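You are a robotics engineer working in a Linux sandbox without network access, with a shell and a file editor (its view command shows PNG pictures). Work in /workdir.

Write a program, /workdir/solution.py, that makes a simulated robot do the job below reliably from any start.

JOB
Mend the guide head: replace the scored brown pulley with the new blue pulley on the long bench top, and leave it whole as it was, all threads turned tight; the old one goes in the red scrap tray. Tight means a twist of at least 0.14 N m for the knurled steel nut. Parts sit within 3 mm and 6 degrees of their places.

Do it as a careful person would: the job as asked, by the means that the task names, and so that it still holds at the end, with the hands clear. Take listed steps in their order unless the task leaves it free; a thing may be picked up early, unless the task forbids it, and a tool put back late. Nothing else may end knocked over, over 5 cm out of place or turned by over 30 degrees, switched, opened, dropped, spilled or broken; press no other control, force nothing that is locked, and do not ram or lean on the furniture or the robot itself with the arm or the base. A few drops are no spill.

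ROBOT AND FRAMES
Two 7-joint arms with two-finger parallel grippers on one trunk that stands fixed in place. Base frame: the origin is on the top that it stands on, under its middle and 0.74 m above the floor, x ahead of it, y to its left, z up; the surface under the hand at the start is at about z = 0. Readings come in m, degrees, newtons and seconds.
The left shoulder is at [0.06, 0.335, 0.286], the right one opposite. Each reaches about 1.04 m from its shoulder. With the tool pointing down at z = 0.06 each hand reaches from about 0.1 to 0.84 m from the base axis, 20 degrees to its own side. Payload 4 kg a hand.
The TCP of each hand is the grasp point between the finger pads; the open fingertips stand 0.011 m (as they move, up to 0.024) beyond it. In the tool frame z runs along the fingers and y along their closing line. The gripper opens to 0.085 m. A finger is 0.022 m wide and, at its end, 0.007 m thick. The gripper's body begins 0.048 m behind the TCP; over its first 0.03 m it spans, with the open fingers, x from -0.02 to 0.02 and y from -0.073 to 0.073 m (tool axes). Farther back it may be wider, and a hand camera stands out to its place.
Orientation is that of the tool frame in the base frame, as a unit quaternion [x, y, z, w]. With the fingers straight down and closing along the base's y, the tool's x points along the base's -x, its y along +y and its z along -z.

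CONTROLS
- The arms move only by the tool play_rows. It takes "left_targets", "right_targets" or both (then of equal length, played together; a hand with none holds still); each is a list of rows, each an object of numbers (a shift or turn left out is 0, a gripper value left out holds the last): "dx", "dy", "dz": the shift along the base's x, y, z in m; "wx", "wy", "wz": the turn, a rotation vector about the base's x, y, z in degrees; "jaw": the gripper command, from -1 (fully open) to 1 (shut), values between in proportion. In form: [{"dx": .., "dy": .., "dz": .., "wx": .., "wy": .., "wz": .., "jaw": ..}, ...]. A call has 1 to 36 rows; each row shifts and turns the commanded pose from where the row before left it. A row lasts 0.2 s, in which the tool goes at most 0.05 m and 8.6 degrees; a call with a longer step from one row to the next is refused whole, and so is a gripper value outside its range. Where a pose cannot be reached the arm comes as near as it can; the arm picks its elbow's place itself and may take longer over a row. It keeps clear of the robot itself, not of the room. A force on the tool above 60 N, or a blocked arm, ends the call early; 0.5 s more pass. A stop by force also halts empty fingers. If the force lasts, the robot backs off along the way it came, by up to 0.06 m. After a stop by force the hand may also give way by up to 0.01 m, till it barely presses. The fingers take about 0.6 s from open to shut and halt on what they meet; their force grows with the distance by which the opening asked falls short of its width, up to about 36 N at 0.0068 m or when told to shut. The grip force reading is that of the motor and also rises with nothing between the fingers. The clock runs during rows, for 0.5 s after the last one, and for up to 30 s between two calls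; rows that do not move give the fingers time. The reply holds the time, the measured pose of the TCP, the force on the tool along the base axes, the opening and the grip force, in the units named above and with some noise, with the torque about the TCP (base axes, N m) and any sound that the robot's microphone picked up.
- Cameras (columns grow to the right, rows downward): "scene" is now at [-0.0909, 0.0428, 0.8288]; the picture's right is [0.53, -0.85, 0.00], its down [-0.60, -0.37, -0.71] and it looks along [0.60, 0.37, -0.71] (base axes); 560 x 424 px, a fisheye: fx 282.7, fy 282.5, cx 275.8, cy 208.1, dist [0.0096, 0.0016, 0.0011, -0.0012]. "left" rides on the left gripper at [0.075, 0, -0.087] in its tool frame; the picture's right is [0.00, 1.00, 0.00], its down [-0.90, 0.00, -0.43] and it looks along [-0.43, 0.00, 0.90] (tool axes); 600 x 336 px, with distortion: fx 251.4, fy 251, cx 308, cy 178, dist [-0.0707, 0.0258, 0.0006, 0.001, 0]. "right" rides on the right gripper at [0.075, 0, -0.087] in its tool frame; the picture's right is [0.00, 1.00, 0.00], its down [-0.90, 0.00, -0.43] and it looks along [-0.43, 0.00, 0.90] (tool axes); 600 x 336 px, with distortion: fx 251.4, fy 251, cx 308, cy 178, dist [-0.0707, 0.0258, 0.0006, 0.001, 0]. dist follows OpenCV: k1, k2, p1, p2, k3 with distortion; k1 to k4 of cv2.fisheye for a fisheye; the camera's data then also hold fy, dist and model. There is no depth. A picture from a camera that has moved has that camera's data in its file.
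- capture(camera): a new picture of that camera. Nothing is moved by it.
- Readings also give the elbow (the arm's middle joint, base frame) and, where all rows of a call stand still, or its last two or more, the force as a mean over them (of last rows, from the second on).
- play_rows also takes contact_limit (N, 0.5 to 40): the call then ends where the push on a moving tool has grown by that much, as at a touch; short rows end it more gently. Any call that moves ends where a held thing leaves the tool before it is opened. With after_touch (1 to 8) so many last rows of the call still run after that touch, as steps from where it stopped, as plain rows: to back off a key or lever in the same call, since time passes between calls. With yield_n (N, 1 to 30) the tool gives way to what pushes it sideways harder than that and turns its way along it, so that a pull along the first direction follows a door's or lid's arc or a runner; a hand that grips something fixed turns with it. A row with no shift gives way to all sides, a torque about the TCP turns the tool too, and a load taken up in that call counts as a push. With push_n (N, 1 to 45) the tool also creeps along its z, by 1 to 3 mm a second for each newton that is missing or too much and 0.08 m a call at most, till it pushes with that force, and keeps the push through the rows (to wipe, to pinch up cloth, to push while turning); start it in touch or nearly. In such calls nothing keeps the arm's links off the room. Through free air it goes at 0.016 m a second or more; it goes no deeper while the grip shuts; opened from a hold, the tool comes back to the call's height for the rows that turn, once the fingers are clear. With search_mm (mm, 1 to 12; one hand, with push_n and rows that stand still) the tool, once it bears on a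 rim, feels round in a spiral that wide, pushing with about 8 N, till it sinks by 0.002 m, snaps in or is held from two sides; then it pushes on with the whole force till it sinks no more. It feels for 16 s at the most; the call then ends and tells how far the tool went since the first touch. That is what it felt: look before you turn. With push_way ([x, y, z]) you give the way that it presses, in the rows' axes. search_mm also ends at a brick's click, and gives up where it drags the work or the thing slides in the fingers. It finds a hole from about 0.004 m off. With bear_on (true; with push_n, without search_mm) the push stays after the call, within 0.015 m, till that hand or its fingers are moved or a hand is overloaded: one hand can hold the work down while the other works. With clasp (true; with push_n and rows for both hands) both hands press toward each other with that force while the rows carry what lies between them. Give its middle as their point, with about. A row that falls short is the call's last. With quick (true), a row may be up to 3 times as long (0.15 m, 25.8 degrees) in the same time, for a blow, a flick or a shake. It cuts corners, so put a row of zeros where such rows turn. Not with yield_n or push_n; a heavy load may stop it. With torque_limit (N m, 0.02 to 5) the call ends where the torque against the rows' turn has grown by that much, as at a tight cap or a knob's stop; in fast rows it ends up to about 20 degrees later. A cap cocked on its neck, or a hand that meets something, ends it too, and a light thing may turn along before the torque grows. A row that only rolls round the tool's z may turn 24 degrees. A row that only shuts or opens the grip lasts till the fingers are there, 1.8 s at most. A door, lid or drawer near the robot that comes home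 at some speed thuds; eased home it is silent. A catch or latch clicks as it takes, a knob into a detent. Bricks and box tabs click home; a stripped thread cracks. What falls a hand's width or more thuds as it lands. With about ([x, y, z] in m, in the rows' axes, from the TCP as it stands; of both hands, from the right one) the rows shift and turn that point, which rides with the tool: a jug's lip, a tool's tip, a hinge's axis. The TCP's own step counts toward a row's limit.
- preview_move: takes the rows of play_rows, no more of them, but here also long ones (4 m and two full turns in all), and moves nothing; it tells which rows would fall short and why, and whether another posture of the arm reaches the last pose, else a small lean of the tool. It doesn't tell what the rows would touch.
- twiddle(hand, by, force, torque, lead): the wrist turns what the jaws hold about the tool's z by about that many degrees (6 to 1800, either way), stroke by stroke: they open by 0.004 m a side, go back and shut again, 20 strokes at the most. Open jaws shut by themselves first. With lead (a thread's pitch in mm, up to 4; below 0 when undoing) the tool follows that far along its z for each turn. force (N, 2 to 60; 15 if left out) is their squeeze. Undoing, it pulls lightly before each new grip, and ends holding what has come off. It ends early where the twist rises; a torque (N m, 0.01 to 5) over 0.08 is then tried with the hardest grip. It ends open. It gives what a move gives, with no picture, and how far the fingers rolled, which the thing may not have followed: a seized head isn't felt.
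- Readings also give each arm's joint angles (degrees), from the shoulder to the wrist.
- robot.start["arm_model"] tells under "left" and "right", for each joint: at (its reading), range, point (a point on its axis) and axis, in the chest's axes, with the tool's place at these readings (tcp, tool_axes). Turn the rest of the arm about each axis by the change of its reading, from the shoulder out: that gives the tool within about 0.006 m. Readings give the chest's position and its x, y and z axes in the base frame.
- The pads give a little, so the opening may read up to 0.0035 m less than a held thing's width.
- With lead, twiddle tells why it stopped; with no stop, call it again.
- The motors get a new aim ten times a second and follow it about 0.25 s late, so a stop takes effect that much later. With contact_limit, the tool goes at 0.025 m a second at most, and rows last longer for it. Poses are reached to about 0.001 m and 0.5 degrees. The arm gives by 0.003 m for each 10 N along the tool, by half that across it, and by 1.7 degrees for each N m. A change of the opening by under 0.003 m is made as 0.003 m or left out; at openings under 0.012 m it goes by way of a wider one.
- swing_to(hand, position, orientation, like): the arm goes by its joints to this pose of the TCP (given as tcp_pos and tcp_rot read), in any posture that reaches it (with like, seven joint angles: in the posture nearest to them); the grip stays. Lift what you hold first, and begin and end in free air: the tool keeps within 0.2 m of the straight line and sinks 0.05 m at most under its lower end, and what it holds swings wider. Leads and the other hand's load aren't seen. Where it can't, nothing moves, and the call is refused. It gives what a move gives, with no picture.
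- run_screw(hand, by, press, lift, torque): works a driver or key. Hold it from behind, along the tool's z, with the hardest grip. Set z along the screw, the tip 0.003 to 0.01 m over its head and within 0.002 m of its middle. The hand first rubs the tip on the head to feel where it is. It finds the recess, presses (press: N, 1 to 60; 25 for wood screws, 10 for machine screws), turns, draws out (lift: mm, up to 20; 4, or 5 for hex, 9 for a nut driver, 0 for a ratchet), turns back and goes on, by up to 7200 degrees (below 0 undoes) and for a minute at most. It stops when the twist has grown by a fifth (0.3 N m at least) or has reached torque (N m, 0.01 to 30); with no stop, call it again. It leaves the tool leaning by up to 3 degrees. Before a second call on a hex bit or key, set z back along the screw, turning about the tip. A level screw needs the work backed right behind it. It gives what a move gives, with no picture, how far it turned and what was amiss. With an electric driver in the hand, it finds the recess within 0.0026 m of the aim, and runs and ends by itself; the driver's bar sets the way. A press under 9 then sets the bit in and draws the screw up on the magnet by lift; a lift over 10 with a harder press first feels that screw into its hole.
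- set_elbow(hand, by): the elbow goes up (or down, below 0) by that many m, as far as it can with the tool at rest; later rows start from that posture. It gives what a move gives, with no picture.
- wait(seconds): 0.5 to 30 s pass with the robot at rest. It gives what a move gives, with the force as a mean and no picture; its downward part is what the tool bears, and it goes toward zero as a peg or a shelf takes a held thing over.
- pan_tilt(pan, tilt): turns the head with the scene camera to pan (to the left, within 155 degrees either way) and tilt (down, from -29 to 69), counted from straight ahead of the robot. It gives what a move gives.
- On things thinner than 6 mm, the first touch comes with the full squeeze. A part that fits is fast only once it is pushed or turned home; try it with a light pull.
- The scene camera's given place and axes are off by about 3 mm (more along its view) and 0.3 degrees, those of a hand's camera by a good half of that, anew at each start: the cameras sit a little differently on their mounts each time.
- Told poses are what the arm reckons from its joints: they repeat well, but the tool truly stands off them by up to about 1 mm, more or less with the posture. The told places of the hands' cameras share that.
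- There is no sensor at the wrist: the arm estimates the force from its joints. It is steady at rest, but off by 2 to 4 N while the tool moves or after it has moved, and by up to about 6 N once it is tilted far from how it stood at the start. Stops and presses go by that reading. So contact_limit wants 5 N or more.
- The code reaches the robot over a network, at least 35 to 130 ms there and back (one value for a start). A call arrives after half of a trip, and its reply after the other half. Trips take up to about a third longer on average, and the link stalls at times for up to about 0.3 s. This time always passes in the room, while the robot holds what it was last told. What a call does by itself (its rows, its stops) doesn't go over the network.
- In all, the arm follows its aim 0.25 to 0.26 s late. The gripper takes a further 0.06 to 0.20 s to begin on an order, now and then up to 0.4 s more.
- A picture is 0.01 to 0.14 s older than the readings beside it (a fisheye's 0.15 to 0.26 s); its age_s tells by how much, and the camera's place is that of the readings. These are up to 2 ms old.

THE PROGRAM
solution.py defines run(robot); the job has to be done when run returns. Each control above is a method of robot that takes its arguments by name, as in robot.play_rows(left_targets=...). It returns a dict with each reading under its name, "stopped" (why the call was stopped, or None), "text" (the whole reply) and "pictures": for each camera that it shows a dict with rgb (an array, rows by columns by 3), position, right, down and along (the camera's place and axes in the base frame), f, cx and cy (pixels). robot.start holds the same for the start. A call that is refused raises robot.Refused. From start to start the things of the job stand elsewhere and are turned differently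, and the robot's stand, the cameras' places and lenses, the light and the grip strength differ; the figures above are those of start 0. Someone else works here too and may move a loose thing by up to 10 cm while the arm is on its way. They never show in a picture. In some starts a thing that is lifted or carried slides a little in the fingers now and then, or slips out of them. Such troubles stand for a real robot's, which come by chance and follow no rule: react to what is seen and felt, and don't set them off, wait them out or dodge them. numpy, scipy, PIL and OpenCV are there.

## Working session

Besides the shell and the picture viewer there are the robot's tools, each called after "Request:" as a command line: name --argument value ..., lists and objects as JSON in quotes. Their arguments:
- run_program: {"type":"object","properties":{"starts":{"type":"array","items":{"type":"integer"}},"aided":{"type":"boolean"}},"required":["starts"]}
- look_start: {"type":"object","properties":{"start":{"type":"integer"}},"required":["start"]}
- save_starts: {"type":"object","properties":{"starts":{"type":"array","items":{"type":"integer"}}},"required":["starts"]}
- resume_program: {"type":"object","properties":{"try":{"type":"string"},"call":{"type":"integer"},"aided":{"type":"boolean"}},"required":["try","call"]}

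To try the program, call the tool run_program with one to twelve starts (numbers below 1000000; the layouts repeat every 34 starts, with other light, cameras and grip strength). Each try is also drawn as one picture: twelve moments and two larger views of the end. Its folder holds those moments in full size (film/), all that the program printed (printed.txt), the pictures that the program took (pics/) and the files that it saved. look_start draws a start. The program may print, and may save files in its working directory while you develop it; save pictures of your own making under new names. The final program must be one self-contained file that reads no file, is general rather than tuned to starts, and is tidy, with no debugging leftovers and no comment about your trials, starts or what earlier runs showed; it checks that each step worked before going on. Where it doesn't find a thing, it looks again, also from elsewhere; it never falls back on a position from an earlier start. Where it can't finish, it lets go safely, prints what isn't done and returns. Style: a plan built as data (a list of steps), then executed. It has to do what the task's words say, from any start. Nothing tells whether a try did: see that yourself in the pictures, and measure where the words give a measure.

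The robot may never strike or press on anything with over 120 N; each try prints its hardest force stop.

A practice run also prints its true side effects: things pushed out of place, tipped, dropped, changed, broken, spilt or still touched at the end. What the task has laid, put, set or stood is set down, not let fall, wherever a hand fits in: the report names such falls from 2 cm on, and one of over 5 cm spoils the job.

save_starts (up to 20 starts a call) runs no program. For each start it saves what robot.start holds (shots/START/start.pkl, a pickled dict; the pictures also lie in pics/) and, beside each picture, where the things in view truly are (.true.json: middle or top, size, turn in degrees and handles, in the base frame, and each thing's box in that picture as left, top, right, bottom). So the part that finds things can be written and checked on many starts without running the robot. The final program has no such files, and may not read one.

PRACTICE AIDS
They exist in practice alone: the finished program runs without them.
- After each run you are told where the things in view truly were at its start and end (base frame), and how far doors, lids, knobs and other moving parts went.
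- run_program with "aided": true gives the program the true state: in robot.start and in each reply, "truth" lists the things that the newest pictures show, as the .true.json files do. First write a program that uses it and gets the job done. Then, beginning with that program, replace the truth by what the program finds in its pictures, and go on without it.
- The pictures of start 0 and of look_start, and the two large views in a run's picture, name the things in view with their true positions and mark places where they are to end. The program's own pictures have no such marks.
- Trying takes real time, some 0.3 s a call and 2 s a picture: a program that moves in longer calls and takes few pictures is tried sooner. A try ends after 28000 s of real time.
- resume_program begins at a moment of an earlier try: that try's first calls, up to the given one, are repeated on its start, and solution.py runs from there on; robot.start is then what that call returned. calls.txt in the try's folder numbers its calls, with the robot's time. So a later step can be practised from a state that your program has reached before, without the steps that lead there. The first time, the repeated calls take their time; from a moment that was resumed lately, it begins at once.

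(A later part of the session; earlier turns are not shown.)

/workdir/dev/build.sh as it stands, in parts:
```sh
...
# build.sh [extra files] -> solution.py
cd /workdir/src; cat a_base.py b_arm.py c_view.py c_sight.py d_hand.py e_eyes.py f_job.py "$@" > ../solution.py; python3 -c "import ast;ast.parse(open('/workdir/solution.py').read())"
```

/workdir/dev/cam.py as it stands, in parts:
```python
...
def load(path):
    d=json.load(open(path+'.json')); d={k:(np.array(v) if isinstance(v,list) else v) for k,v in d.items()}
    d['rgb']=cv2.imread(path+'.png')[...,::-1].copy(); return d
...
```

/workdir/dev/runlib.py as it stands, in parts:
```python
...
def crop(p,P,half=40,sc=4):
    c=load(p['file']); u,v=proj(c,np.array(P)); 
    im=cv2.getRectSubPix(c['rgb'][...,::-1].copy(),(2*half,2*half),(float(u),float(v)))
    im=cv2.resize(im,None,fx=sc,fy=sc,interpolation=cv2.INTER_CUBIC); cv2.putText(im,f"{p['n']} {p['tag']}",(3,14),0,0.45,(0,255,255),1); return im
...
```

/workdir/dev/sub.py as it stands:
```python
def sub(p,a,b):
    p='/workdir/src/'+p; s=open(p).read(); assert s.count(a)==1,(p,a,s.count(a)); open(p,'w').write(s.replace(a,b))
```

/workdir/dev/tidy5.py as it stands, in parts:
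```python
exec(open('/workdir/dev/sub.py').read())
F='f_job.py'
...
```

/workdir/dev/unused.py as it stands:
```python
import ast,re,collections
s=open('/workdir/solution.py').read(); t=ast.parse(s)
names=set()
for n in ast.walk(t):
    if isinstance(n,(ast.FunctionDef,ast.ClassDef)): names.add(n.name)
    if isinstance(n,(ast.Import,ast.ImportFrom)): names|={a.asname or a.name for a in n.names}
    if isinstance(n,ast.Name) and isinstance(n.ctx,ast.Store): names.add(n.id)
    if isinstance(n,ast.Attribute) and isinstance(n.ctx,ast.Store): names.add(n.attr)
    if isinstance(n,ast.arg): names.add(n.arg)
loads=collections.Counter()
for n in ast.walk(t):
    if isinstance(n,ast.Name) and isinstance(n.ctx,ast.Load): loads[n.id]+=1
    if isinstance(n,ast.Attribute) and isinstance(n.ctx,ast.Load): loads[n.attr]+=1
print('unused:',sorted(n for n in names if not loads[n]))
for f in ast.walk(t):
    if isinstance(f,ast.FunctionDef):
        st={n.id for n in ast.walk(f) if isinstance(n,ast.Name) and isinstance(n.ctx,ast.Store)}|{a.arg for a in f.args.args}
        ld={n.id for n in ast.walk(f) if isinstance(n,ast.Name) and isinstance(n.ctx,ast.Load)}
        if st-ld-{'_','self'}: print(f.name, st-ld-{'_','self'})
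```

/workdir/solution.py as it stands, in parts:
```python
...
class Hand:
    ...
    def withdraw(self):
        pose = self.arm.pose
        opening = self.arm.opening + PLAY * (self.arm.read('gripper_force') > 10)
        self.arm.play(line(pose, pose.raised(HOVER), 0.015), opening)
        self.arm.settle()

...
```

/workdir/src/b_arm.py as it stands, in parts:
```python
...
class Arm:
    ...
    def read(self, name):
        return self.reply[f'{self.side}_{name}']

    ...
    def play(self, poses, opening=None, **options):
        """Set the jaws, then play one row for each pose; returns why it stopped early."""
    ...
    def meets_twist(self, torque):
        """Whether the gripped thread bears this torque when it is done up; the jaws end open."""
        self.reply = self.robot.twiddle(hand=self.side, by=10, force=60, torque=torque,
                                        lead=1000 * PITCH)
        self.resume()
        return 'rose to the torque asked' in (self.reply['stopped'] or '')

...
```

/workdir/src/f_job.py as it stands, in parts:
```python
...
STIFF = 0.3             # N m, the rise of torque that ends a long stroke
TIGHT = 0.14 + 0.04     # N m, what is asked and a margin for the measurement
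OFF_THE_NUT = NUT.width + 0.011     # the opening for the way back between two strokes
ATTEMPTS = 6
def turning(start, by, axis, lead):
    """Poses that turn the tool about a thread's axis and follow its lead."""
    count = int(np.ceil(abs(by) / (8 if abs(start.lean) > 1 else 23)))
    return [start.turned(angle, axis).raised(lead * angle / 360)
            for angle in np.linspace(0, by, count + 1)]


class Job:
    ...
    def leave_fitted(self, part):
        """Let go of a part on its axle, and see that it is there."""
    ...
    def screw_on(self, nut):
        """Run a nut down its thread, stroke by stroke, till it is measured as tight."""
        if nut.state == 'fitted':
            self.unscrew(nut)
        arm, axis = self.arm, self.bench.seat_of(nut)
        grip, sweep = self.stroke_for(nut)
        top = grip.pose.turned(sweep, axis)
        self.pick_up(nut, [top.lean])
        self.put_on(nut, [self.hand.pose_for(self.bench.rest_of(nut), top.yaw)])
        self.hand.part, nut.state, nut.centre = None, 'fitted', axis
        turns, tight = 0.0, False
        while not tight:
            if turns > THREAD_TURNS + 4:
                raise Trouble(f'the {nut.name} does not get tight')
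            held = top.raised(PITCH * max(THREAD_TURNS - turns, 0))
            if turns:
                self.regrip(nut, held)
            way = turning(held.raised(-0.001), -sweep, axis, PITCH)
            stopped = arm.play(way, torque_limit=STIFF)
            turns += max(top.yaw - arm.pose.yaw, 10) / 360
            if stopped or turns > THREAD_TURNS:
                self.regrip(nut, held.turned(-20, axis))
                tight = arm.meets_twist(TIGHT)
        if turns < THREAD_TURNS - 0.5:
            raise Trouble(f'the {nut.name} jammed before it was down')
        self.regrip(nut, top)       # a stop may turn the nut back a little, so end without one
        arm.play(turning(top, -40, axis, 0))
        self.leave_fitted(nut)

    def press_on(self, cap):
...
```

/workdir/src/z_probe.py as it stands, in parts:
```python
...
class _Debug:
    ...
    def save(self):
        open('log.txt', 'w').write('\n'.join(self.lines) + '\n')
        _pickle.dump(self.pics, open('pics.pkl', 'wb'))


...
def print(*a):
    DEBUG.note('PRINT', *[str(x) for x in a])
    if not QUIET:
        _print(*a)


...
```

```bash
cd /workdir; python3 - <<'E'
exec(open('/workdir/dev/sub.py').read())
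F='f_job.py'
sub(F, """        self.hand.part, nut.state, nut.centre = None, 'fitted', axis
""", """        self.hand.part, nut.state, nut.centre, nut.axes = None, 'fitted', axis, self.bench.axes
""")
sub(F, """        arm.play(turning(top, -40, axis, 0))
        self.leave_fitted(nut)
""", """        arm.play(turning(top, -40, axis, 0))
        self.hand.withdraw()
""")
sub(F, """TIGHT = 0.14 + 0.04     # N m, what is asked and a margin for the measurement
""", """TIGHT = 0.18            # N m, the 0.14 that is asked and a margin for the measurement
""")
sub('b_arm.py', "by=10, force=60", "by=15, force=60")
E
sed -n '/def screw_on/,/def press_on/p' src/f_job.py; dev/build.sh; awk 'length>100' solution.py; python3 dev/unused.py; wc -l solution.py; grep -n -iE "debug|start [0-9]|trial|open\(" solution.py; cp solution.py dev/fallback3.py; grep -B12 -A6 'did not go on' runs/039_start182/log.txt | cut -c1-200 | head -40
```

```text
    def screw_on(self, nut):
        """Run a nut down its thread, stroke by stroke, till it is measured as tight."""
        if nut.state == 'fitted':
            self.unscrew(nut)
        arm, axis = self.arm, self.bench.seat_of(nut)
        grip, sweep = self.stroke_for(nut)
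        top = grip.pose.turned(sweep, axis)
        self.pick_up(nut, [top.lean])
        self.put_on(nut, [self.hand.pose_for(self.bench.rest_of(nut), top.yaw)])
        self.hand.part, nut.state, nut.centre, nut.axes = None, 'fitted', axis, self.bench.axes
        turns, tight = 0.0, False
        while not tight:
            if turns > THREAD_TURNS + 4:
                raise Trouble(f'the {nut.name} does not get tight')
            held = top.raised(PITCH * max(THREAD_TURNS - turns, 0))
            if turns:
                self.regrip(nut, held)
            way = turning(held.raised(-0.001), -sweep, axis, PITCH)
            stopped = arm.play(way, torque_limit=STIFF)
            turns += max(top.yaw - arm.pose.yaw, 10) / 360
            if stopped or turns > THREAD_TURNS:
                self.regrip(nut, held.turned(-20, axis))
                tight = arm.meets_twist(TIGHT)
        if turns < THREAD_TURNS - 0.5:
            raise Trouble(f'the {nut.name} jammed before it was down')
        self.regrip(nut, top)       # a stop may turn the nut back a little, so end without one
        arm.play(turning(top, -40, axis, 0))
        self.hand.withdraw()

    def press_on(self, cap):
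unused: ['_', '__init__']
1872 solution.py
   325 t709.0 n2 [0.3479, 0.5039, 0.0681] y-134.8 l-0.0 F [0.1, 0.4, 2.4] Tz 0.14 w 0.039 0.0 j [-30, 28, 2, 126, -2, 27, -12] el 0.659 sag0.00   
   326 t711.4 n9 [0.3473, 0.5031, 0.0287] y-134.7 l0.0 F [-0.3, -1.4, 0.5] Tz 0.15 w 0.039 0.1 j [-30, 34, 2, 127, -2, 19, -12] el 0.636 sag0.00  {'contact_limit': 8} 
   327 t712.6 n1 [0.3476, 0.5034, 0.0288] y-134.7 l0.0 F [0.0, -1.7, 0.0] Tz 0.1 w 0.0243 45.5 j [-30, 34, 2, 127, -2, 19, -12] el 0.636 sag0.00   
 H close_on <far nut loose [0.3478, 0.5034, 0.009] t0> G([0.3478, 0.5034, 0.029] y-135 l0) w0.024 rest0 tilt0.0 True -> None cpu0.0
   328 t714.2 n5 [0.3478, 0.5031, 0.0689] y-134.7 l-0.1 F [-0.3, -0.7, -1.4] Tz 0.06 w 0.0243 44.7 j [-29, 27, 2, 126, -2, 27, -12] el 0.659 sag0.00   
   330 t717.4 n12 [0.3798, 0.394, 0.1247] y-70.2 l-0.1 F [-0.4, 0.6, -0.4] Tz -0.05 w 0.0243 45.0 j [3, 19, 18, 124, -10, 38, -88] el 0.683 sag0.00   
 H approach  -> ([0.3799, 0.3935, 0.1065] y-70 l0) cpu0.0
   331 t719.3 n9 [0.3803, 0.3932, 0.1139] y-69.8 l-0.2 F [0.5, 0.3, 1.0] Tz 0.04 w 0.0243 44.7 j [3, 20, 18, 125, -11, 36, -87] el 0.6789 sag0.00  {'contact_limit': 8} ["stopped in row 6 (left hand): 
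 H lower_to ([0.3799, 0.3935, 0.1065] y-70 l0) -> 0.0074 cpu0.0
   332 t736.3 n3 [0.3749, 0.3912, 0.1137] y-69.9 l-0.3 F [1.3, -2.9, 7.7] Tz 0.04 w 0.0243 44.7 j [3, 20, 18, 126, -11, 35, -87] el 0.6811 sag0.00  {'push_n': 10, 'search_mm': 5} ['the left tool went 
   333 t737.7 n5 [0.3738, 0.3917, 0.1136] y-69.9 l-0.3 F [0.6, -0.6, 0.9] Tz 0.04 w 0.0243 44.9 j [3, 20, 18, 126, -11, 35, -86] el 0.6811 sag0.00  {'contact_limit': 8} ["stopped in row 4 (left hand):
 H lower_to ([0.3749, 0.3912, 0.1065] y-70 l-0) -> 0.0071 cpu0.0
PRINT the far nut did not go on
   334 t738.7 n2 [0.373, 0.3924, 0.1285] y-69.8 l0.2 F [-0.2, 0.5, -0.8] Tz -0.03 w 0.0243 44.6 j [4, 18, 20, 125, -9, 38, -88] el 0.6859 sag0.00   
   336 t743.0 n12 [0.3474, 0.5033, 0.0686] y-134.7 l0.4 F [-1.6, -0.7, -2.1] Tz 0.12 w 0.0243 44.6 j [-27, 27, 5, 126, -4, 26, -10] el 0.659 sag0.00   
 H approach  -> ([0.3474, 0.5024, 0.029] y-135 l0) cpu1.0
   337 t744.6 n3 [0.3472, 0.5025, 0.044] y-135.2 l-0.1 F [-0.4, 0.8, 1.0] Tz 0.1 w 0.0243 45.3 j [-28, 31, 4, 127, -5, 22, -9] el 0.6449 sag0.00  {'contact_limit': 8} 
   338 t746.8 n7 [0.3472, 0.5025, 0.0282] y-135.2 l-0.1 F [-0.2, 0.0, 2.0] Tz 0.09 w 0.0243 44.8 j [-29, 34, 3, 127, -5, 19, -8] el 0.6351 sag0.00  {'contact_limit': 5} ["stopped in row 7 (left hand):
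 H lower_to ([0.3474, 0.5024, 0.029] y-135 l0) -> -0.0008 cpu0.0
```

Request:
run_program --starts '[190,192,193,194,195,196,198,199,200,201,202,203]'

```text
start 190: the program ran to its end; ended at 766 s after 354 calls; force stops 0; side effects: none; picture: runs/040_start190/film.png
truly, at the start (base frame, m): blue pulley middle [0.379, 0.393, 0.039], turned -135.0 degrees; brass spacer middle [0.379, 0.393, 0.054], turned -135.0 degrees; blue pulley middle [0.219, 0.206, 0.009], turned 21.0 degrees; brass spacer middle [0.332, 0.346, 0.054], turned -135.0 degrees; blue pulley middle [0.286, 0.3, 0.039], turned -135.0 degrees; brass spacer middle [0.286, 0.3, 0.054], turned -135.0 degrees; black bridge bar middle [0.332, 0.346, 0.065], turned -135.0 degrees; knurled steel nut middle [0.379, 0.393, 0.078], turned -135.0 degrees; knurled steel nut middle [0.286, 0.3, 0.078], turned -135.0 degrees; yellow axle cap middle [0.332, 0.346, 0.077], turned -135.0 degrees; scored brown pulley middle [0.332, 0.346, 0.039], turned -135.0 degrees; head scrap top [0.544, 0.502, 0.004], turned -135.0 degrees; leaflet middle [0.543, 0.192, 0.133], turned -128.0 degrees; red scrap tray middle [0.544, 0.502, 0.018], turned -135.0 degrees
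truly, at the end (base frame, m): blue pulley middle [0.379, 0.393, 0.039], turned -135.0 degrees; blue pulley middle [0.332, 0.346, 0.039], turned 126.0 degrees; blue pulley middle [0.286, 0.3, 0.039], turned -135.0 degrees; brass spacer middle [0.286, 0.3, 0.054], turned -135.0 degrees; black bridge bar middle [0.333, 0.347, 0.065], turned -135.0 degrees; knurled steel nut middle [0.379, 0.393, 0.078], turned -50.0 degrees; knurled steel nut middle [0.286, 0.3, 0.078], turned -51.0 degrees; yellow axle cap middle [0.332, 0.346, 0.077], turned -135.0 degrees; scored brown pulley middle [0.545, 0.502, 0.013], turned -75.0 degrees; head scrap top [0.544, 0.502, 0.004], turned -135.0 degrees; leaflet middle [0.543, 0.192, 0.133], turned -128.0 degrees; red scrap tray middle [0.544, 0.502, 0.018], turned -135.0 degrees
The guide head is mended.

start 192: the program ran to its end; ended at 801 s after 402 calls; force stops 0; side effects: none; picture: runs/040_start192/film.png
truly, at the start (base frame, m): blue pulley middle [0.414, 0.429, 0.039], turned -135.0 degrees; blue pulley middle [0.184, 0.253, 0.009], turned -116.0 degrees; blue pulley middle [0.321, 0.335, 0.039], turned -135.0 degrees; brass spacer middle [0.321, 0.335, 0.054], turned -135.0 degrees; black bridge bar middle [0.368, 0.382, 0.065], turned -135.0 degrees; knurled steel nut middle [0.414, 0.429, 0.078], turned -135.0 degrees; knurled steel nut middle [0.321, 0.335, 0.078], turned -135.0 degrees; yellow axle cap middle [0.368, 0.382, 0.077], turned -135.0 degrees; scored brown pulley middle [0.368, 0.382, 0.039], turned -135.0 degrees; head scrap top [0.58, 0.537, 0.004], turned -135.0 degrees; leaflet middle [0.519, 0.128, 0.133], turned -137.0 degrees; red scrap tray middle [0.58, 0.537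, 0.018], turned -135.0 degrees
truly, at the end (base frame, m): blue pulley middle [0.414, 0.429, 0.039], turned -135.0 degrees; blue pulley middle [0.367, 0.382, 0.039], turned -41.0 degrees; blue pulley middle [0.321, 0.335, 0.039], turned -135.0 degrees; brass spacer middle [0.321, 0.335, 0.054], turned -135.0 degrees; black bridge bar middle [0.368, 0.382, 0.065], turned -135.0 degrees; knurled steel nut middle [0.414, 0.429, 0.078], turned -53.0 degrees; knurled steel nut middle [0.321, 0.335, 0.078], turned -60.0 degrees; yellow axle cap middle [0.368, 0.382, 0.077], turned -135.0 degrees; scored brown pulley middle [0.581, 0.538, 0.013], turned 165.0 degrees; head scrap top [0.58, 0.537, 0.004], turned -135.0 degrees; leaflet middle [0.519, 0.128, 0.133], turned -137.0 degrees; red scrap tray middle [0.58, 0.537, 0.018], turned -135.0 degrees
the fingers did not find the near nut
The guide head is mended.

start 193: the program ran to its end; ended at 798 s after 392 calls; force stops 0; side effects: none; picture: runs/040_start193/film.png
truly, at the start (base frame, m): blue pulley middle [0.379, 0.393, 0.039], turned -135.0 degrees; blue pulley middle [0.225, 0.37, 0.009], turned 131.0 degrees; brass spacer middle [0.332, 0.346, 0.054], turned -135.0 degrees; blue pulley middle [0.286, 0.3, 0.039], turned -135.0 degrees; brass spacer middle [0.286, 0.3, 0.054], turned -135.0 degrees; black bridge bar middle [0.332, 0.346, 0.065], turned -135.0 degrees; knurled steel nut middle [0.379, 0.393, 0.078], turned -135.0 degrees; knurled steel nut middle [0.286, 0.3, 0.078], turned -135.0 degrees; yellow axle cap middle [0.332, 0.346, 0.077], turned -135.0 degrees; scored brown pulley middle [0.332, 0.346, 0.039], turned -135.0 degrees; head scrap top [0.544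, 0.502, 0.004], turned -135.0 degrees; leaflet middle [0.541, 0.174, 0.133], turned -135.0 degrees; red scrap tray middle [0.544, 0.502, 0.018], turned -135.0 degrees
truly, at the end (base frame, m): blue pulley middle [0.379, 0.393, 0.039], turned -135.0 degrees; blue pulley middle [0.332, 0.346, 0.039], turned -150.0 degrees; blue pulley middle [0.286, 0.3, 0.039], turned -135.0 degrees; brass spacer middle [0.286, 0.3, 0.054], turned -135.0 degrees; black bridge bar middle [0.333, 0.347, 0.065], turned -135.0 degrees; knurled steel nut middle [0.379, 0.393, 0.078], turned -53.0 degrees; knurled steel nut middle [0.286, 0.3, 0.078], turned -55.0 degrees; yellow axle cap middle [0.332, 0.346, 0.077], turned -135.0 degrees; scored brown pulley middle [0.543, 0.501, 0.013], turned 173.0 degrees; head scrap top [0.544, 0.502, 0.004], turned -135.0 degrees; leaflet middle [0.541, 0.174, 0.133], turned -135.0 degrees; red scrap tray middle [0.544, 0.502, 0.018], turned -135.0 degrees
the new pulley slipped out of the fingers
The guide head is mended.

start 194: the program ran to its end; ended at 749 s after 355 calls; force stops 0; side effects: none; picture: runs/040_start194/film.png
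truly, at the start (base frame, m): blue pulley middle [0.414, 0.429, 0.039], turned -135.0 degrees; blue pulley middle [0.477, 0.346, 0.009], turned -26.0 degrees; blue pulley middle [0.321, 0.335, 0.039], turned -135.0 degrees; brass spacer middle [0.321, 0.335, 0.054], turned -135.0 degrees; black bridge bar middle [0.368, 0.382, 0.065], turned -135.0 degrees; knurled steel nut middle [0.414, 0.429, 0.078], turned -135.0 degrees; knurled steel nut middle [0.321, 0.335, 0.078], turned -135.0 degrees; yellow axle cap middle [0.368, 0.382, 0.077], turned -135.0 degrees; scored brown pulley middle [0.368, 0.382, 0.039], turned -135.0 degrees; head scrap top [0.58, 0.537, 0.004], turned -135.0 degrees; red scrap tray middle [0.58, 0.537, 0.018], turned -135.0 degrees; leaflet middle [0.565, 0.164, 0.133], turned -137.0 degrees
truly, at the end (base frame, m): blue pulley middle [0.414, 0.429, 0.039], turned -135.0 degrees; blue pulley middle [0.368, 0.382, 0.039], turned -28.0 degrees; blue pulley middle [0.321, 0.335, 0.039], turned -135.0 degrees; brass spacer middle [0.321, 0.335, 0.054], turned -135.0 degrees; black bridge bar middle [0.368, 0.382, 0.065], turned -135.0 degrees; knurled steel nut middle [0.414, 0.429, 0.078], turned -55.0 degrees; knurled steel nut middle [0.321, 0.335, 0.078], turned -47.0 degrees; yellow axle cap middle [0.368, 0.382, 0.077], turned -135.0 degrees; scored brown pulley middle [0.58, 0.538, 0.013], turned -75.0 degrees; head scrap top [0.58, 0.537, 0.004], turned -135.0 degrees; leaflet middle [0.565, 0.164, 0.133], turned -137.0 degrees; red scrap tray middle [0.58, 0.537, 0.018], turned -135.0 degrees
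The guide head is mended.

start 195: the program ran to its end; ended at 764 s after 364 calls; force stops 0; side effects: none; picture: runs/040_start195/film.png
truly, at the start (base frame, m): blue pulley middle [0.379, 0.393, 0.039], turned -135.0 degrees; blue pulley middle [0.244, 0.369, 0.009], turned -174.0 degrees; blue pulley middle [0.286, 0.3, 0.039], turned -135.0 degrees; brass spacer middle [0.286, 0.3, 0.054], turned -135.0 degrees; black bridge bar middle [0.332, 0.346, 0.065], turned -135.0 degrees; knurled steel nut middle [0.379, 0.393, 0.078], turned -135.0 degrees; knurled steel nut middle [0.286, 0.3, 0.078], turned -135.0 degrees; yellow axle cap middle [0.332, 0.346, 0.077], turned -135.0 degrees; scored brown pulley middle [0.332, 0.346, 0.039], turned -135.0 degrees; head scrap top [0.544, 0.502, 0.004], turned -135.0 degrees; leaflet middle [0.464, 0.132, 0.133], turned -124.0 degrees; red scrap tray middle [0.544, 0.502, 0.018], turned -135.0 degrees
truly, at the end (base frame, m): blue pulley middle [0.379, 0.393, 0.039], turned -135.0 degrees; blue pulley middle [0.333, 0.346, 0.039], turned -99.0 degrees; blue pulley middle [0.286, 0.3, 0.039], turned -135.0 degrees; black bridge bar middle [0.332, 0.346, 0.065], turned -135.0 degrees; knurled steel nut middle [0.379, 0.393, 0.078], turned -38.0 degrees; knurled steel nut middle [0.286, 0.3, 0.078], turned -49.0 degrees; yellow axle cap middle [0.332, 0.346, 0.077], turned -135.0 degrees; scored brown pulley middle [0.544, 0.502, 0.013], turned -74.0 degrees; head scrap top [0.544, 0.502, 0.004], turned -135.0 degrees; leaflet middle [0.464, 0.132, 0.133], turned -124.0 degrees; red scrap tray middle [0.544, 0.502, 0.018], turned -135.0 degrees
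The guide head is mended.

start 196: the program ran to its end; ended at 1063 s after 531 calls; force stops 0; side effects: none; picture: runs/040_start196/film.png
truly, at the start (base frame, m): blue pulley middle [0.379, 0.393, 0.039], turned -135.0 degrees; brass spacer middle [0.379, 0.393, 0.054], turned -135.0 degrees; blue pulley middle [0.301, 0.433, 0.009], turned -76.0 degrees; brass spacer middle [0.332, 0.346, 0.054], turned -135.0 degrees; blue pulley middle [0.286, 0.3, 0.039], turned -135.0 degrees; brass spacer middle [0.286, 0.3, 0.054], turned -135.0 degrees; black bridge bar middle [0.332, 0.346, 0.065], turned -135.0 degrees; knurled steel nut middle [0.379, 0.393, 0.078], turned -135.0 degrees; knurled steel nut middle [0.286, 0.3, 0.078], turned -135.0 degrees; yellow axle cap middle [0.332, 0.346, 0.077], turned -135.0 degrees; scored brown pulley middle [0.332, 0.346, 0.039], turned -135.0 degrees; head scrap top [0.544, 0.502, 0.004], turned -135.0 degrees; leaflet middle [0.436, 0.108, 0.133], turned -127.0 degrees; red scrap tray middle [0.544, 0.502, 0.018], turned -135.0 degrees
truly, at the end (base frame, m): blue pulley middle [0.379, 0.393, 0.039], turned -135.0 degrees; blue pulley middle [0.332, 0.347, 0.039], turned -16.0 degrees; blue pulley middle [0.286, 0.3, 0.039], turned -135.0 degrees; brass spacer middle [0.286, 0.3, 0.054], turned -135.0 degrees; black bridge bar middle [0.333, 0.347, 0.065], turned -135.0 degrees; knurled steel nut middle [0.379, 0.393, 0.078], turned 167.0 degrees; knurled steel nut middle [0.286, 0.3, 0.078], turned -90.0 degrees; yellow axle cap middle [0.332, 0.346, 0.077], turned -138.0 degrees; scored brown pulley middle [0.545, 0.503, 0.013], turned 165.0 degrees; head scrap top [0.544, 0.502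, 0.004], turned -135.0 degrees; leaflet middle [0.436, 0.108, 0.133], turned -127.0 degrees; red scrap tray middle [0.544, 0.502, 0.018], turned -135.0 degrees
the far nut slipped out of the fingers
the near nut slipped out of the fingers
The guide head is mended.

start 198: the program ran to its end; ended at 919 s after 456 calls; force stops 0; side effects: none; picture: runs/040_start198/film.png
truly, at the start (base frame, m): blue pulley middle [0.379, 0.393, 0.039], turned -135.0 degrees; blue pulley middle [0.179, 0.244, 0.009], turned -20.0 degrees; blue pulley middle [0.286, 0.3, 0.039], turned -135.0 degrees; brass spacer middle [0.286, 0.3, 0.054], turned -135.0 degrees; black bridge bar middle [0.332, 0.346, 0.065], turned -135.0 degrees; knurled steel nut middle [0.379, 0.393, 0.078], turned -135.0 degrees; knurled steel nut middle [0.286, 0.3, 0.078], turned -135.0 degrees; yellow axle cap middle [0.332, 0.346, 0.077], turned -135.0 degrees; scored brown pulley middle [0.332, 0.346, 0.039], turned -135.0 degrees; head scrap top [0.544, 0.502, 0.004], turned -135.0 degrees; red scrap tray middle [0.544, 0.502, 0.018], turned -135.0 degrees; leaflet middle [0.575, 0.248, 0.133], turned -143.0 degrees
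truly, at the end (base frame, m): blue pulley middle [0.379, 0.393, 0.039], turned -135.0 degrees; blue pulley middle [0.333, 0.346, 0.039], turned 44.0 degrees; blue pulley middle [0.286, 0.3, 0.039], turned -135.0 degrees; brass spacer middle [0.286, 0.3, 0.054], turned -135.0 degrees; black bridge bar middle [0.332, 0.346, 0.065], turned -135.0 degrees; knurled steel nut middle [0.379, 0.393, 0.078], turned 58.0 degrees; knurled steel nut middle [0.286, 0.3, 0.078], turned -53.0 degrees; yellow axle cap middle [0.332, 0.346, 0.077], turned -135.0 degrees; scored brown pulley middle [0.544, 0.502, 0.013], turned 165.0 degrees; head scrap top [0.544, 0.502, 0.004], turned -135.0 degrees; leaflet middle [0.575, 0.248, 0.133], turned -143.0 degrees; red scrap tray middle [0.544, 0.502, 0.018], turned -135.0 degrees
the new pulley slipped out of the fingers
the bridge slipped out of the fingers
the far nut slipped out of the fingers
The guide head is mended.

start 199: the program ran to its end; ended at 837 s after 402 calls; force stops 0; side effects: none; picture: runs/040_start199/film.png
truly, at the start (base frame, m): blue pulley middle [0.379, 0.393, 0.039], turned -135.0 degrees; blue pulley middle [0.279, 0.193, 0.009], turned -71.0 degrees; blue pulley middle [0.286, 0.3, 0.039], turned -135.0 degrees; black bridge bar middle [0.332, 0.346, 0.065], turned -135.0 degrees; knurled steel nut middle [0.379, 0.393, 0.078], turned -135.0 degrees; knurled steel nut middle [0.286, 0.3, 0.078], turned -135.0 degrees; yellow axle cap middle [0.332, 0.346, 0.077], turned -135.0 degrees; scored brown pulley middle [0.332, 0.346, 0.039], turned -135.0 degrees; head scrap top [0.544, 0.502, 0.004], turned -135.0 degrees; leaflet middle [0.441, 0.113, 0.133], turned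 -133.0 degrees; red scrap tray middle [0.544, 0.502, 0.018], turned -135.0 degrees
truly, at the end (base frame, m): blue pulley middle [0.379, 0.393, 0.039], turned -135.0 degrees; blue pulley middle [0.333, 0.347, 0.039], turned -102.0 degrees; blue pulley middle [0.286, 0.3, 0.039], turned -135.0 degrees; brass spacer middle [0.286, 0.3, 0.054], turned -135.0 degrees; black bridge bar middle [0.333, 0.346, 0.065], turned -135.0 degrees; knurled steel nut middle [0.379, 0.393, 0.078], turned -44.0 degrees; knurled steel nut middle [0.286, 0.3, 0.078], turned -55.0 degrees; yellow axle cap middle [0.332, 0.346, 0.077], turned 157.0 degrees; scored brown pulley middle [0.546, 0.503, 0.013], turned 165.0 degrees; head scrap top [0.544, 0.502, 0.004], turned -135.0 degrees; leaflet middle [0.441, 0.113, 0.133], turned -133.0 degrees; red scrap tray middle [0.544, 0.502, 0.018], turned -135.0 degrees
the fingers did not find the cap
The guide head is mended.

start 200: the program ran to its end; ended at 1061 s after 530 calls; force stops 0; side effects: none; picture: runs/040_start200/film.png
truly, at the start (base frame, m): blue pulley middle [0.379, 0.393, 0.039], turned -135.0 degrees; blue pulley middle [0.181, 0.328, 0.009], turned 155.0 degrees; blue pulley middle [0.286, 0.3, 0.039], turned -135.0 degrees; brass spacer middle [0.286, 0.3, 0.054], turned -135.0 degrees; black bridge bar middle [0.332, 0.346, 0.065], turned -135.0 degrees; knurled steel nut middle [0.379, 0.393, 0.078], turned -135.0 degrees; knurled steel nut middle [0.286, 0.3, 0.078], turned -135.0 degrees; yellow axle cap middle [0.332, 0.346, 0.077], turned -135.0 degrees; scored brown pulley middle [0.332, 0.346, 0.039], turned -135.0 degrees; head scrap top [0.544, 0.502, 0.004], turned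 -135.0 degrees; red scrap tray middle [0.544, 0.502, 0.018], turned -135.0 degrees; leaflet middle [0.481, 0.156, 0.133], turned -133.0 degrees
truly, at the end (base frame, m): blue pulley middle [0.379, 0.393, 0.039], turned -135.0 degrees; blue pulley middle [0.333, 0.346, 0.039], turned -107.0 degrees; blue pulley middle [0.286, 0.3, 0.039], turned -135.0 degrees; brass spacer middle [0.286, 0.299, 0.054], turned -135.0 degrees; black bridge bar middle [0.333, 0.346, 0.065], turned -135.0 degrees; knurled steel nut middle [0.379, 0.393, 0.078], turned -55.0 degrees; knurled steel nut middle [0.286, 0.3, 0.078], turned -55.0 degrees; yellow axle cap middle [0.332, 0.346, 0.077], turned -135.0 degrees; scored brown pulley middle [0.545, 0.502, 0.013], turned 165.0 degrees; head scrap top [0.544, 0.502, 0.004], turned -135.0 degrees; leaflet middle [0.481, 0.156, 0.133], turned -133.0 degrees; red scrap tray middle [0.544, 0.502, 0.018], turned -135.0 degrees
the new pulley is not where it was
the new pulley slipped out of the fingers
the spacer is not on its axle
The guide head is mended.

start 201: the program ran to its end; ended at 766 s after 362 calls; force stops 0; side effects: none; picture: runs/040_start201/film.png
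truly, at the start (base frame, m): blue pulley middle [0.379, 0.393, 0.039], turned -135.0 degrees; blue pulley middle [0.372, 0.253, 0.009], turned -157.0 degrees; blue pulley middle [0.286, 0.3, 0.039], turned -135.0 degrees; brass spacer middle [0.286, 0.3, 0.054], turned -135.0 degrees; black bridge bar middle [0.332, 0.346, 0.065], turned -135.0 degrees; knurled steel nut middle [0.379, 0.393, 0.078], turned -135.0 degrees; knurled steel nut middle [0.286, 0.3, 0.078], turned -135.0 degrees; yellow axle cap middle [0.332, 0.346, 0.077], turned -135.0 degrees; scored brown pulley middle [0.332, 0.346, 0.039], turned -135.0 degrees; head scrap top [0.544, 0.502, 0.004], turned -135.0 degrees; leaflet middle [0.539, 0.129, 0.133], turned -137.0 degrees; red scrap tray middle [0.544, 0.502, 0.018], turned -135.0 degrees
truly, at the end (base frame, m): blue pulley middle [0.379, 0.393, 0.039], turned -135.0 degrees; blue pulley middle [0.333, 0.346, 0.039], turned -142.0 degrees; blue pulley middle [0.286, 0.3, 0.039], turned -135.0 degrees; black bridge bar middle [0.332, 0.346, 0.065], turned -135.0 degrees; knurled steel nut middle [0.379, 0.393, 0.078], turned -51.0 degrees; knurled steel nut middle [0.286, 0.3, 0.078], turned -45.0 degrees; yellow axle cap middle [0.332, 0.346, 0.077], turned -135.0 degrees; scored brown pulley middle [0.543, 0.502, 0.013], turned -75.0 degrees; head scrap top [0.544, 0.502, 0.004], turned -135.0 degrees; leaflet middle [0.539, 0.129, 0.133], turned -137.0 degrees; red scrap tray middle [0.544, 0.502, 0.018], turned -135.0 degrees
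The guide head is mended.

start 202: the program ran to its end; ended at 777 s after 365 calls; force stops 0; side effects: none; picture: runs/040_start202/film.png
truly, at the start (base frame, m): blue pulley middle [0.379, 0.393, 0.039], turned -135.0 degrees; blue pulley middle [0.221, 0.221, 0.009], turned 157.0 degrees; blue pulley middle [0.286, 0.3, 0.039], turned -135.0 degrees; black bridge bar middle [0.332, 0.346, 0.065], turned -135.0 degrees; knurled steel nut middle [0.379, 0.393, 0.078], turned -135.0 degrees; knurled steel nut middle [0.286, 0.3, 0.078], turned -135.0 degrees; yellow axle cap middle [0.332, 0.346, 0.077], turned -135.0 degrees; scored brown pulley middle [0.332, 0.346, 0.039], turned -135.0 degrees; head scrap top [0.544, 0.502, 0.004], turned -135.0 degrees; leaflet middle [0.448, 0.102, 0.133], turned -117.0 degrees; red scrap tray middle [0.544, 0.502, 0.018], turned -135.0 degrees
truly, at the end (base frame, m): blue pulley middle [0.379, 0.393, 0.039], turned -135.0 degrees; blue pulley middle [0.333, 0.346, 0.039], turned -66.0 degrees; blue pulley middle [0.286, 0.3, 0.039], turned -135.0 degrees; brass spacer middle [0.286, 0.3, 0.054], turned -135.0 degrees; black bridge bar middle [0.333, 0.347, 0.065], turned -135.0 degrees; knurled steel nut middle [0.379, 0.393, 0.078], turned -56.0 degrees; knurled steel nut middle [0.286, 0.3, 0.078], turned -52.0 degrees; yellow axle cap middle [0.332, 0.346, 0.077], turned -135.0 degrees; scored brown pulley middle [0.542, 0.501, 0.013], turned -75.0 degrees; head scrap top [0.544, 0.502, 0.004], turned -135.0 degrees; leaflet middle [0.448, 0.102, 0.133], turned -117.0 degrees; red scrap tray middle [0.544, 0.502, 0.018], turned -135.0 degrees
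The guide head is mended.

start 203: the program ran to its end; ended at 762 s after 367 calls; force stops 0; side effects: none; picture: runs/040_start203/film.png
truly, at the start (base frame, m): blue pulley middle [0.414, 0.429, 0.039], turned -135.0 degrees; brass spacer middle [0.368, 0.382, 0.054], turned -135.0 degrees; blue pulley middle [0.321, 0.335, 0.039], turned -135.0 degrees; brass spacer middle [0.321, 0.335, 0.054], turned -135.0 degrees; black bridge bar middle [0.368, 0.382, 0.065], turned -135.0 degrees; knurled steel nut middle [0.414, 0.429, 0.078], turned -135.0 degrees; knurled steel nut middle [0.321, 0.335, 0.078], turned -135.0 degrees; yellow axle cap middle [0.368, 0.382, 0.077], turned -135.0 degrees; scored brown pulley middle [0.368, 0.382, 0.039], turned -135.0 degrees; head scrap top [0.58, 0.537, 0.004], turned -135.0 degrees; leaflet middle [0.48, 0.084, 0.133], turned -123.0 degrees; red scrap tray middle [0.58, 0.537, 0.018], turned -135.0 degrees
truly, at the end (base frame, m): blue pulley middle [0.414, 0.429, 0.039], turned -135.0 degrees; blue pulley middle [0.367, 0.382, 0.039], turned -30.0 degrees; blue pulley middle [0.321, 0.335, 0.039], turned -135.0 degrees; brass spacer middle [0.321, 0.335, 0.054], turned -135.0 degrees; black bridge bar middle [0.367, 0.382, 0.065], turned -135.0 degrees; knurled steel nut middle [0.414, 0.429, 0.078], turned -56.0 degrees; knurled steel nut middle [0.321, 0.335, 0.078], turned -62.0 degrees; yellow axle cap middle [0.368, 0.382, 0.077], turned -135.0 degrees; scored brown pulley middle [0.578, 0.536, 0.013], turned 172.0 degrees; head scrap top [0.58, 0.537, 0.004], turned -135.0 degrees; leaflet middle [0.48, 0.084, 0.133], turned -123.0 degrees; red scrap tray middle [0.58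, 0.537, 0.018], turned -135.0 degrees
The guide head is mended.
```

View /workdir/runs/040_start200/film.png

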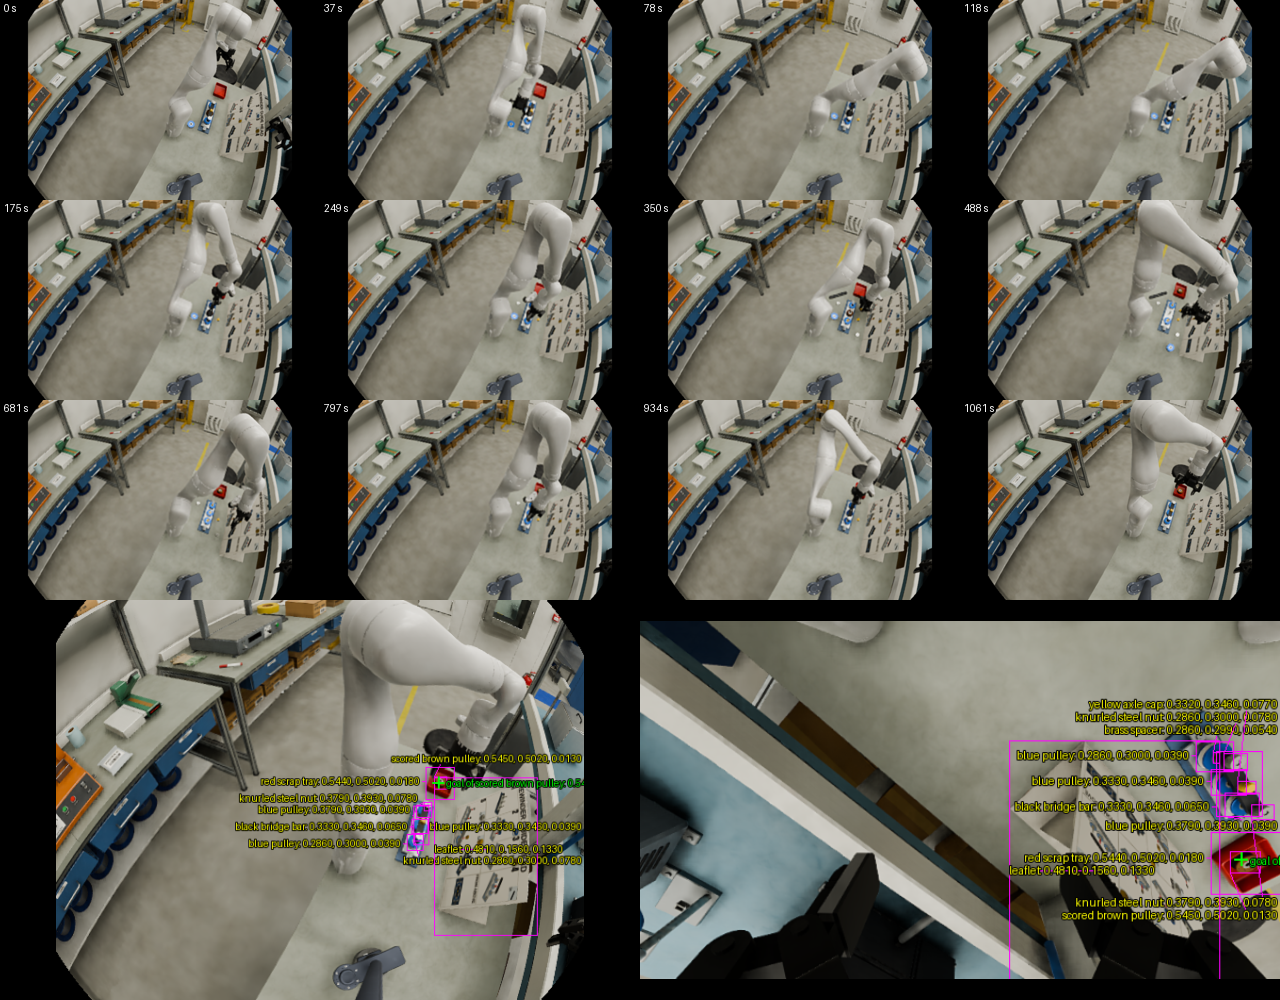

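```bash
cd /workdir; ls runs/040_start200/pics | grep png | tr '\n' ' '; ls runs/040_start200/film; grep -c . runs/040_start200/calls.txt; grep -n capture runs/040_start200/calls.txt | awk '{printf "%s@%s ", $1, $2}'
```

```text
000_left.png 000_right.png 000_scene.png 005_left.png 008_left.png 012_left.png 015_left.png 019_left.png 022_left.png 026_left.png 029_left.png 033_left.png 036_left.png 040_left.png 043_left.png 047_left.png 204_left.png 211_left.png 215_left.png 219_left.png 222_left.png 225_left.png 228_left.png 231_left.png 234_left.png 245_left.png 248_left.png 252_left.png 255_left.png 258_left.png 261_left.png 264_left.png 278_left.png 281_left.png 285_left.png 288_left.png 295_left.png 298_left.png 301_left.png 311_left.png 314_left.png 324_left.png 328_left.png 331_left.png 334_left.png 337_left.png 340_left.png 344_left.png 347_left.png 350_left.png 353_left.png 356_left.png 359_left.png 362_left.png 366_left.png 369_left.png 372_left.png 375_left.png 378_left.png 381_left.png 384_left.png 388_left.png 391_left.png 394_left.png 397_left.png 400_left.png 403_left.png 406_left.png 409_left.png 412_left.png 422_left.png 425_left.png 434_left.png 437_left.png 504_left.png 569_left.png 580_left.png 00_0s.png
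01_37s.png
02_78s.png
03_118s.png
04_175s.png
05_249s.png
06_350s.png
07_488s.png
08_681s.png
09_797s.png
10_934s.png
11_1061s.png
530
4:4@5.8 7:7@7.8 10:10@12.4 13:13@14.5 16:16@18.6 19:19@21.2 22:22@24.0 25:25@27.2 28:28@30.5 31:31@32.6 34:34@36.7 37:37@40.6 40:40@42.9 168:168@367.2 174:174@380.6 178:178@385.9 181:181@390.4 184:184@393.6 187:187@396.9 190:190@400.0 193:193@404.5 196:196@410.7 206:206@427.2 209:209@431.8 212:212@438.1 215:215@443.1 218:218@446.2 221:221@450.9 224:224@460.3 236:236@488.6 239:239@492.4 243:243@499.1 246:246@503.5 252:252@529.8 255:255@534.3 258:258@540.1 267:267@558.4 270:270@561.9 279:279@577.3 283:283@583.1 286:286@587.6 289:289@594.5 292:292@599.0 295:295@605.1 298:298@609.9 301:301@614.4 304:304@618.9 307:307@623.4 310:310@630.1 313:313@634.6 316:316@639.1 319:319@646.0 322:322@650.5 325:325@655.0 328:328@658.8 331:331@663.3 334:334@667.8 337:337@675.1 340:340@681.2 343:343@683.5 346:346@687.5 349:349@691.9 352:352@695.2 355:355@698.4 358:358@702.8 361:361@709.7 364:364@714.4 373:373@729.0 376:376@732.3 385:385@747.4 388:388@750.6 451:451@892.6 514:514@1033.5 524:524@1050.4 
```

```bash
cd /workdir; python3 - <<'E'
from PIL import Image, ImageDraw
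names=['311','314','324','406','409','412','422','425']
W=Image.new('RGB',(1200,336*4))
for i,n in enumerate(names):
    im=Image.open(f'runs/040_start200/pics/{n}_left.png').convert('RGB'); ImageDraw.Draw(im).text((4,4),n,fill=(255,255,0)); W.paste(im,(600*(i%2),336*(i//2)))
W.save('dev/m200.png')
E
sed -n '262,285p;360,392p' runs/040_start200/calls.txt | tr '\n' ';'
```

```text
262 547.1 s play_rows;263 547.2 s preview_move;264 550.3 s play_rows;265 555.9 s play_rows;266 558.3 s play_rows;267 558.4 s capture;268 558.9 s preview_move;269 561.8 s play_rows;270 561.9 s capture;271 562.9 s play_rows;272 565.4 s play_rows;273 566.4 s play_rows;274 568.2 s play_rows;275 568.3 s preview_move;276 570.7 s play_rows;277 575.0 s play_rows;278 577.2 s play_rows;279 577.3 s capture;280 579.2 s play_rows;281 579.6 s preview_move;282 583.0 s play_rows;283 583.1 s capture;284 583.3 s preview_move;285 587.5 s play_rows;360 709.6 s play_rows;361 709.7 s capture;362 710.3 s preview_move;363 714.3 s play_rows;364 714.4 s capture;365 715.5 s play_rows;366 717.9 s play_rows;367 719.1 s play_rows;368 721.0 s play_rows;369 721.1 s preview_move;370 722.3 s play_rows;371 726.5 s play_rows;372 728.6 s play_rows;373 729.0 s capture;374 729.2 s preview_move;375 732.2 s play_rows;376 732.3 s capture;377 733.4 s play_rows;378 735.6 s play_rows;379 736.8 s play_rows;380 738.6 s play_rows;381 738.8 s preview_move;382 741.4 s play_rows;383 745.1 s play_rows;384 747.3 s play_rows;385 747.4 s capture;386 747.9 s preview_move;387 750.5 s play_rows;388 750.6 s capture;389 751.7 s play_rows;390 753.9 s play_rows;391 755.1 s play_rows;392 756.8 s play_rows;
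```

View /workdir/dev/m200.png

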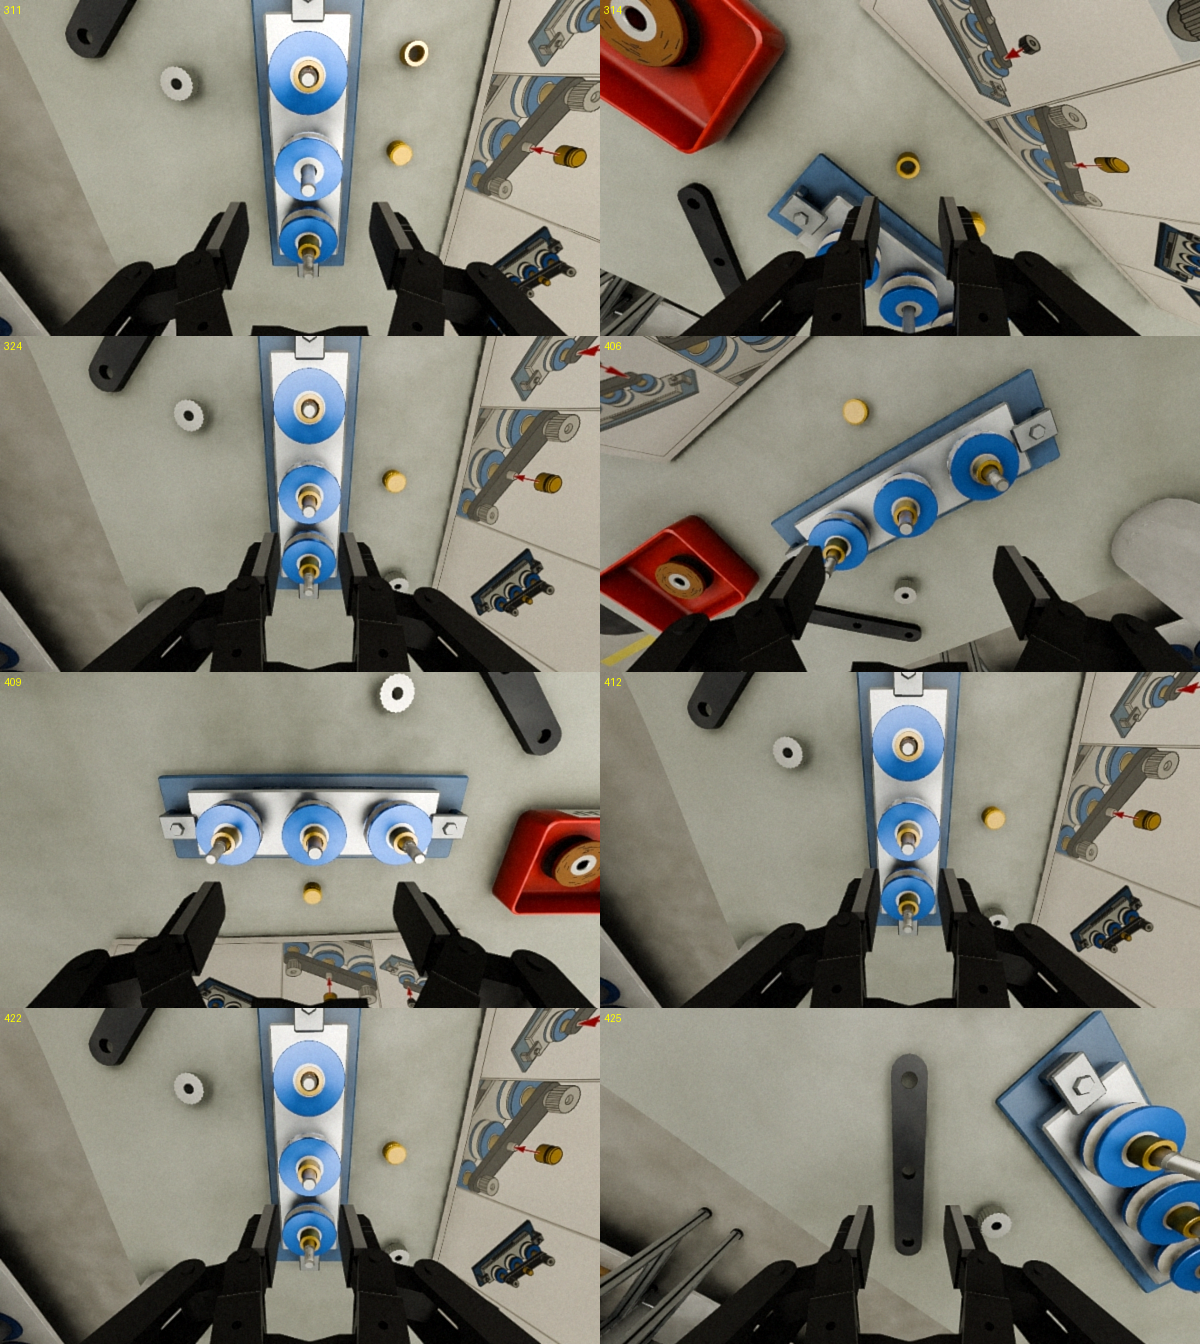

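```bash
cd /workdir; python3 - <<'E'
import glob,json,numpy as np
from PIL import Image, ImageDraw
dirs=sorted(glob.glob('runs/040_start*'))
W=Image.new('RGB',(4*330,3*330))
for i,d in enumerate(dirs):
    best=None
    s=int(d.split('start')[1]); c=np.array([0.368,0.382]) if s in (192,194,203) else np.array([0.3325,0.3465])
    rows=[]
    for j in sorted(glob.glob(d+'/pics/*_left.json')):
        J=json.load(open(j)); p=np.array(J['position']); a=np.array(J['along']); dn=np.array(J['down'])
        tz=0.904*a-0.428*dn; tx=-0.428*a-0.904*dn
        tcp=p-0.075*tx+0.087*tz
        if np.hypot(*(tcp[:2]-c))<0.01 and abs(tcp[2]-0.1435)<0.003: rows.append((j,tcp[2]))
    j=rows[-1][0]
    im=Image.open(j.replace('.json','.png')).convert('RGB').crop((198,50,418,270)).resize((330,330))
    ImageDraw.Draw(im).text((4,4),f"{s} {j.split('/')[-1][:3]}",fill=(255,0,0)); W.paste(im,(330*(i%4),330*(i//4)))
    print(s,[(r[0].split('/')[-1][:3],round(r[1],4)) for r in rows])
W.save('dev/spacers.png')
E
```

```text
190 [('236', np.float64(0.1431))]
192 [('247', np.float64(0.1432))]
193 [('277', np.float64(0.1431))]
194 [('234', np.float64(0.1436))]
195 [('247', np.float64(0.1431))]
196 [('422', np.float64(0.1426))]
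198 [('275', np.float64(0.1428))]
199 [('235', np.float64(0.1432))]
200 [('324', np.float64(0.1432)), ('412', np.float64(0.1426)), ('422', np.float64(0.143))]
201 [('234', np.float64(0.1423))]
202 [('247', np.float64(0.1434))]
203 [('247', np.float64(0.1429))]
```

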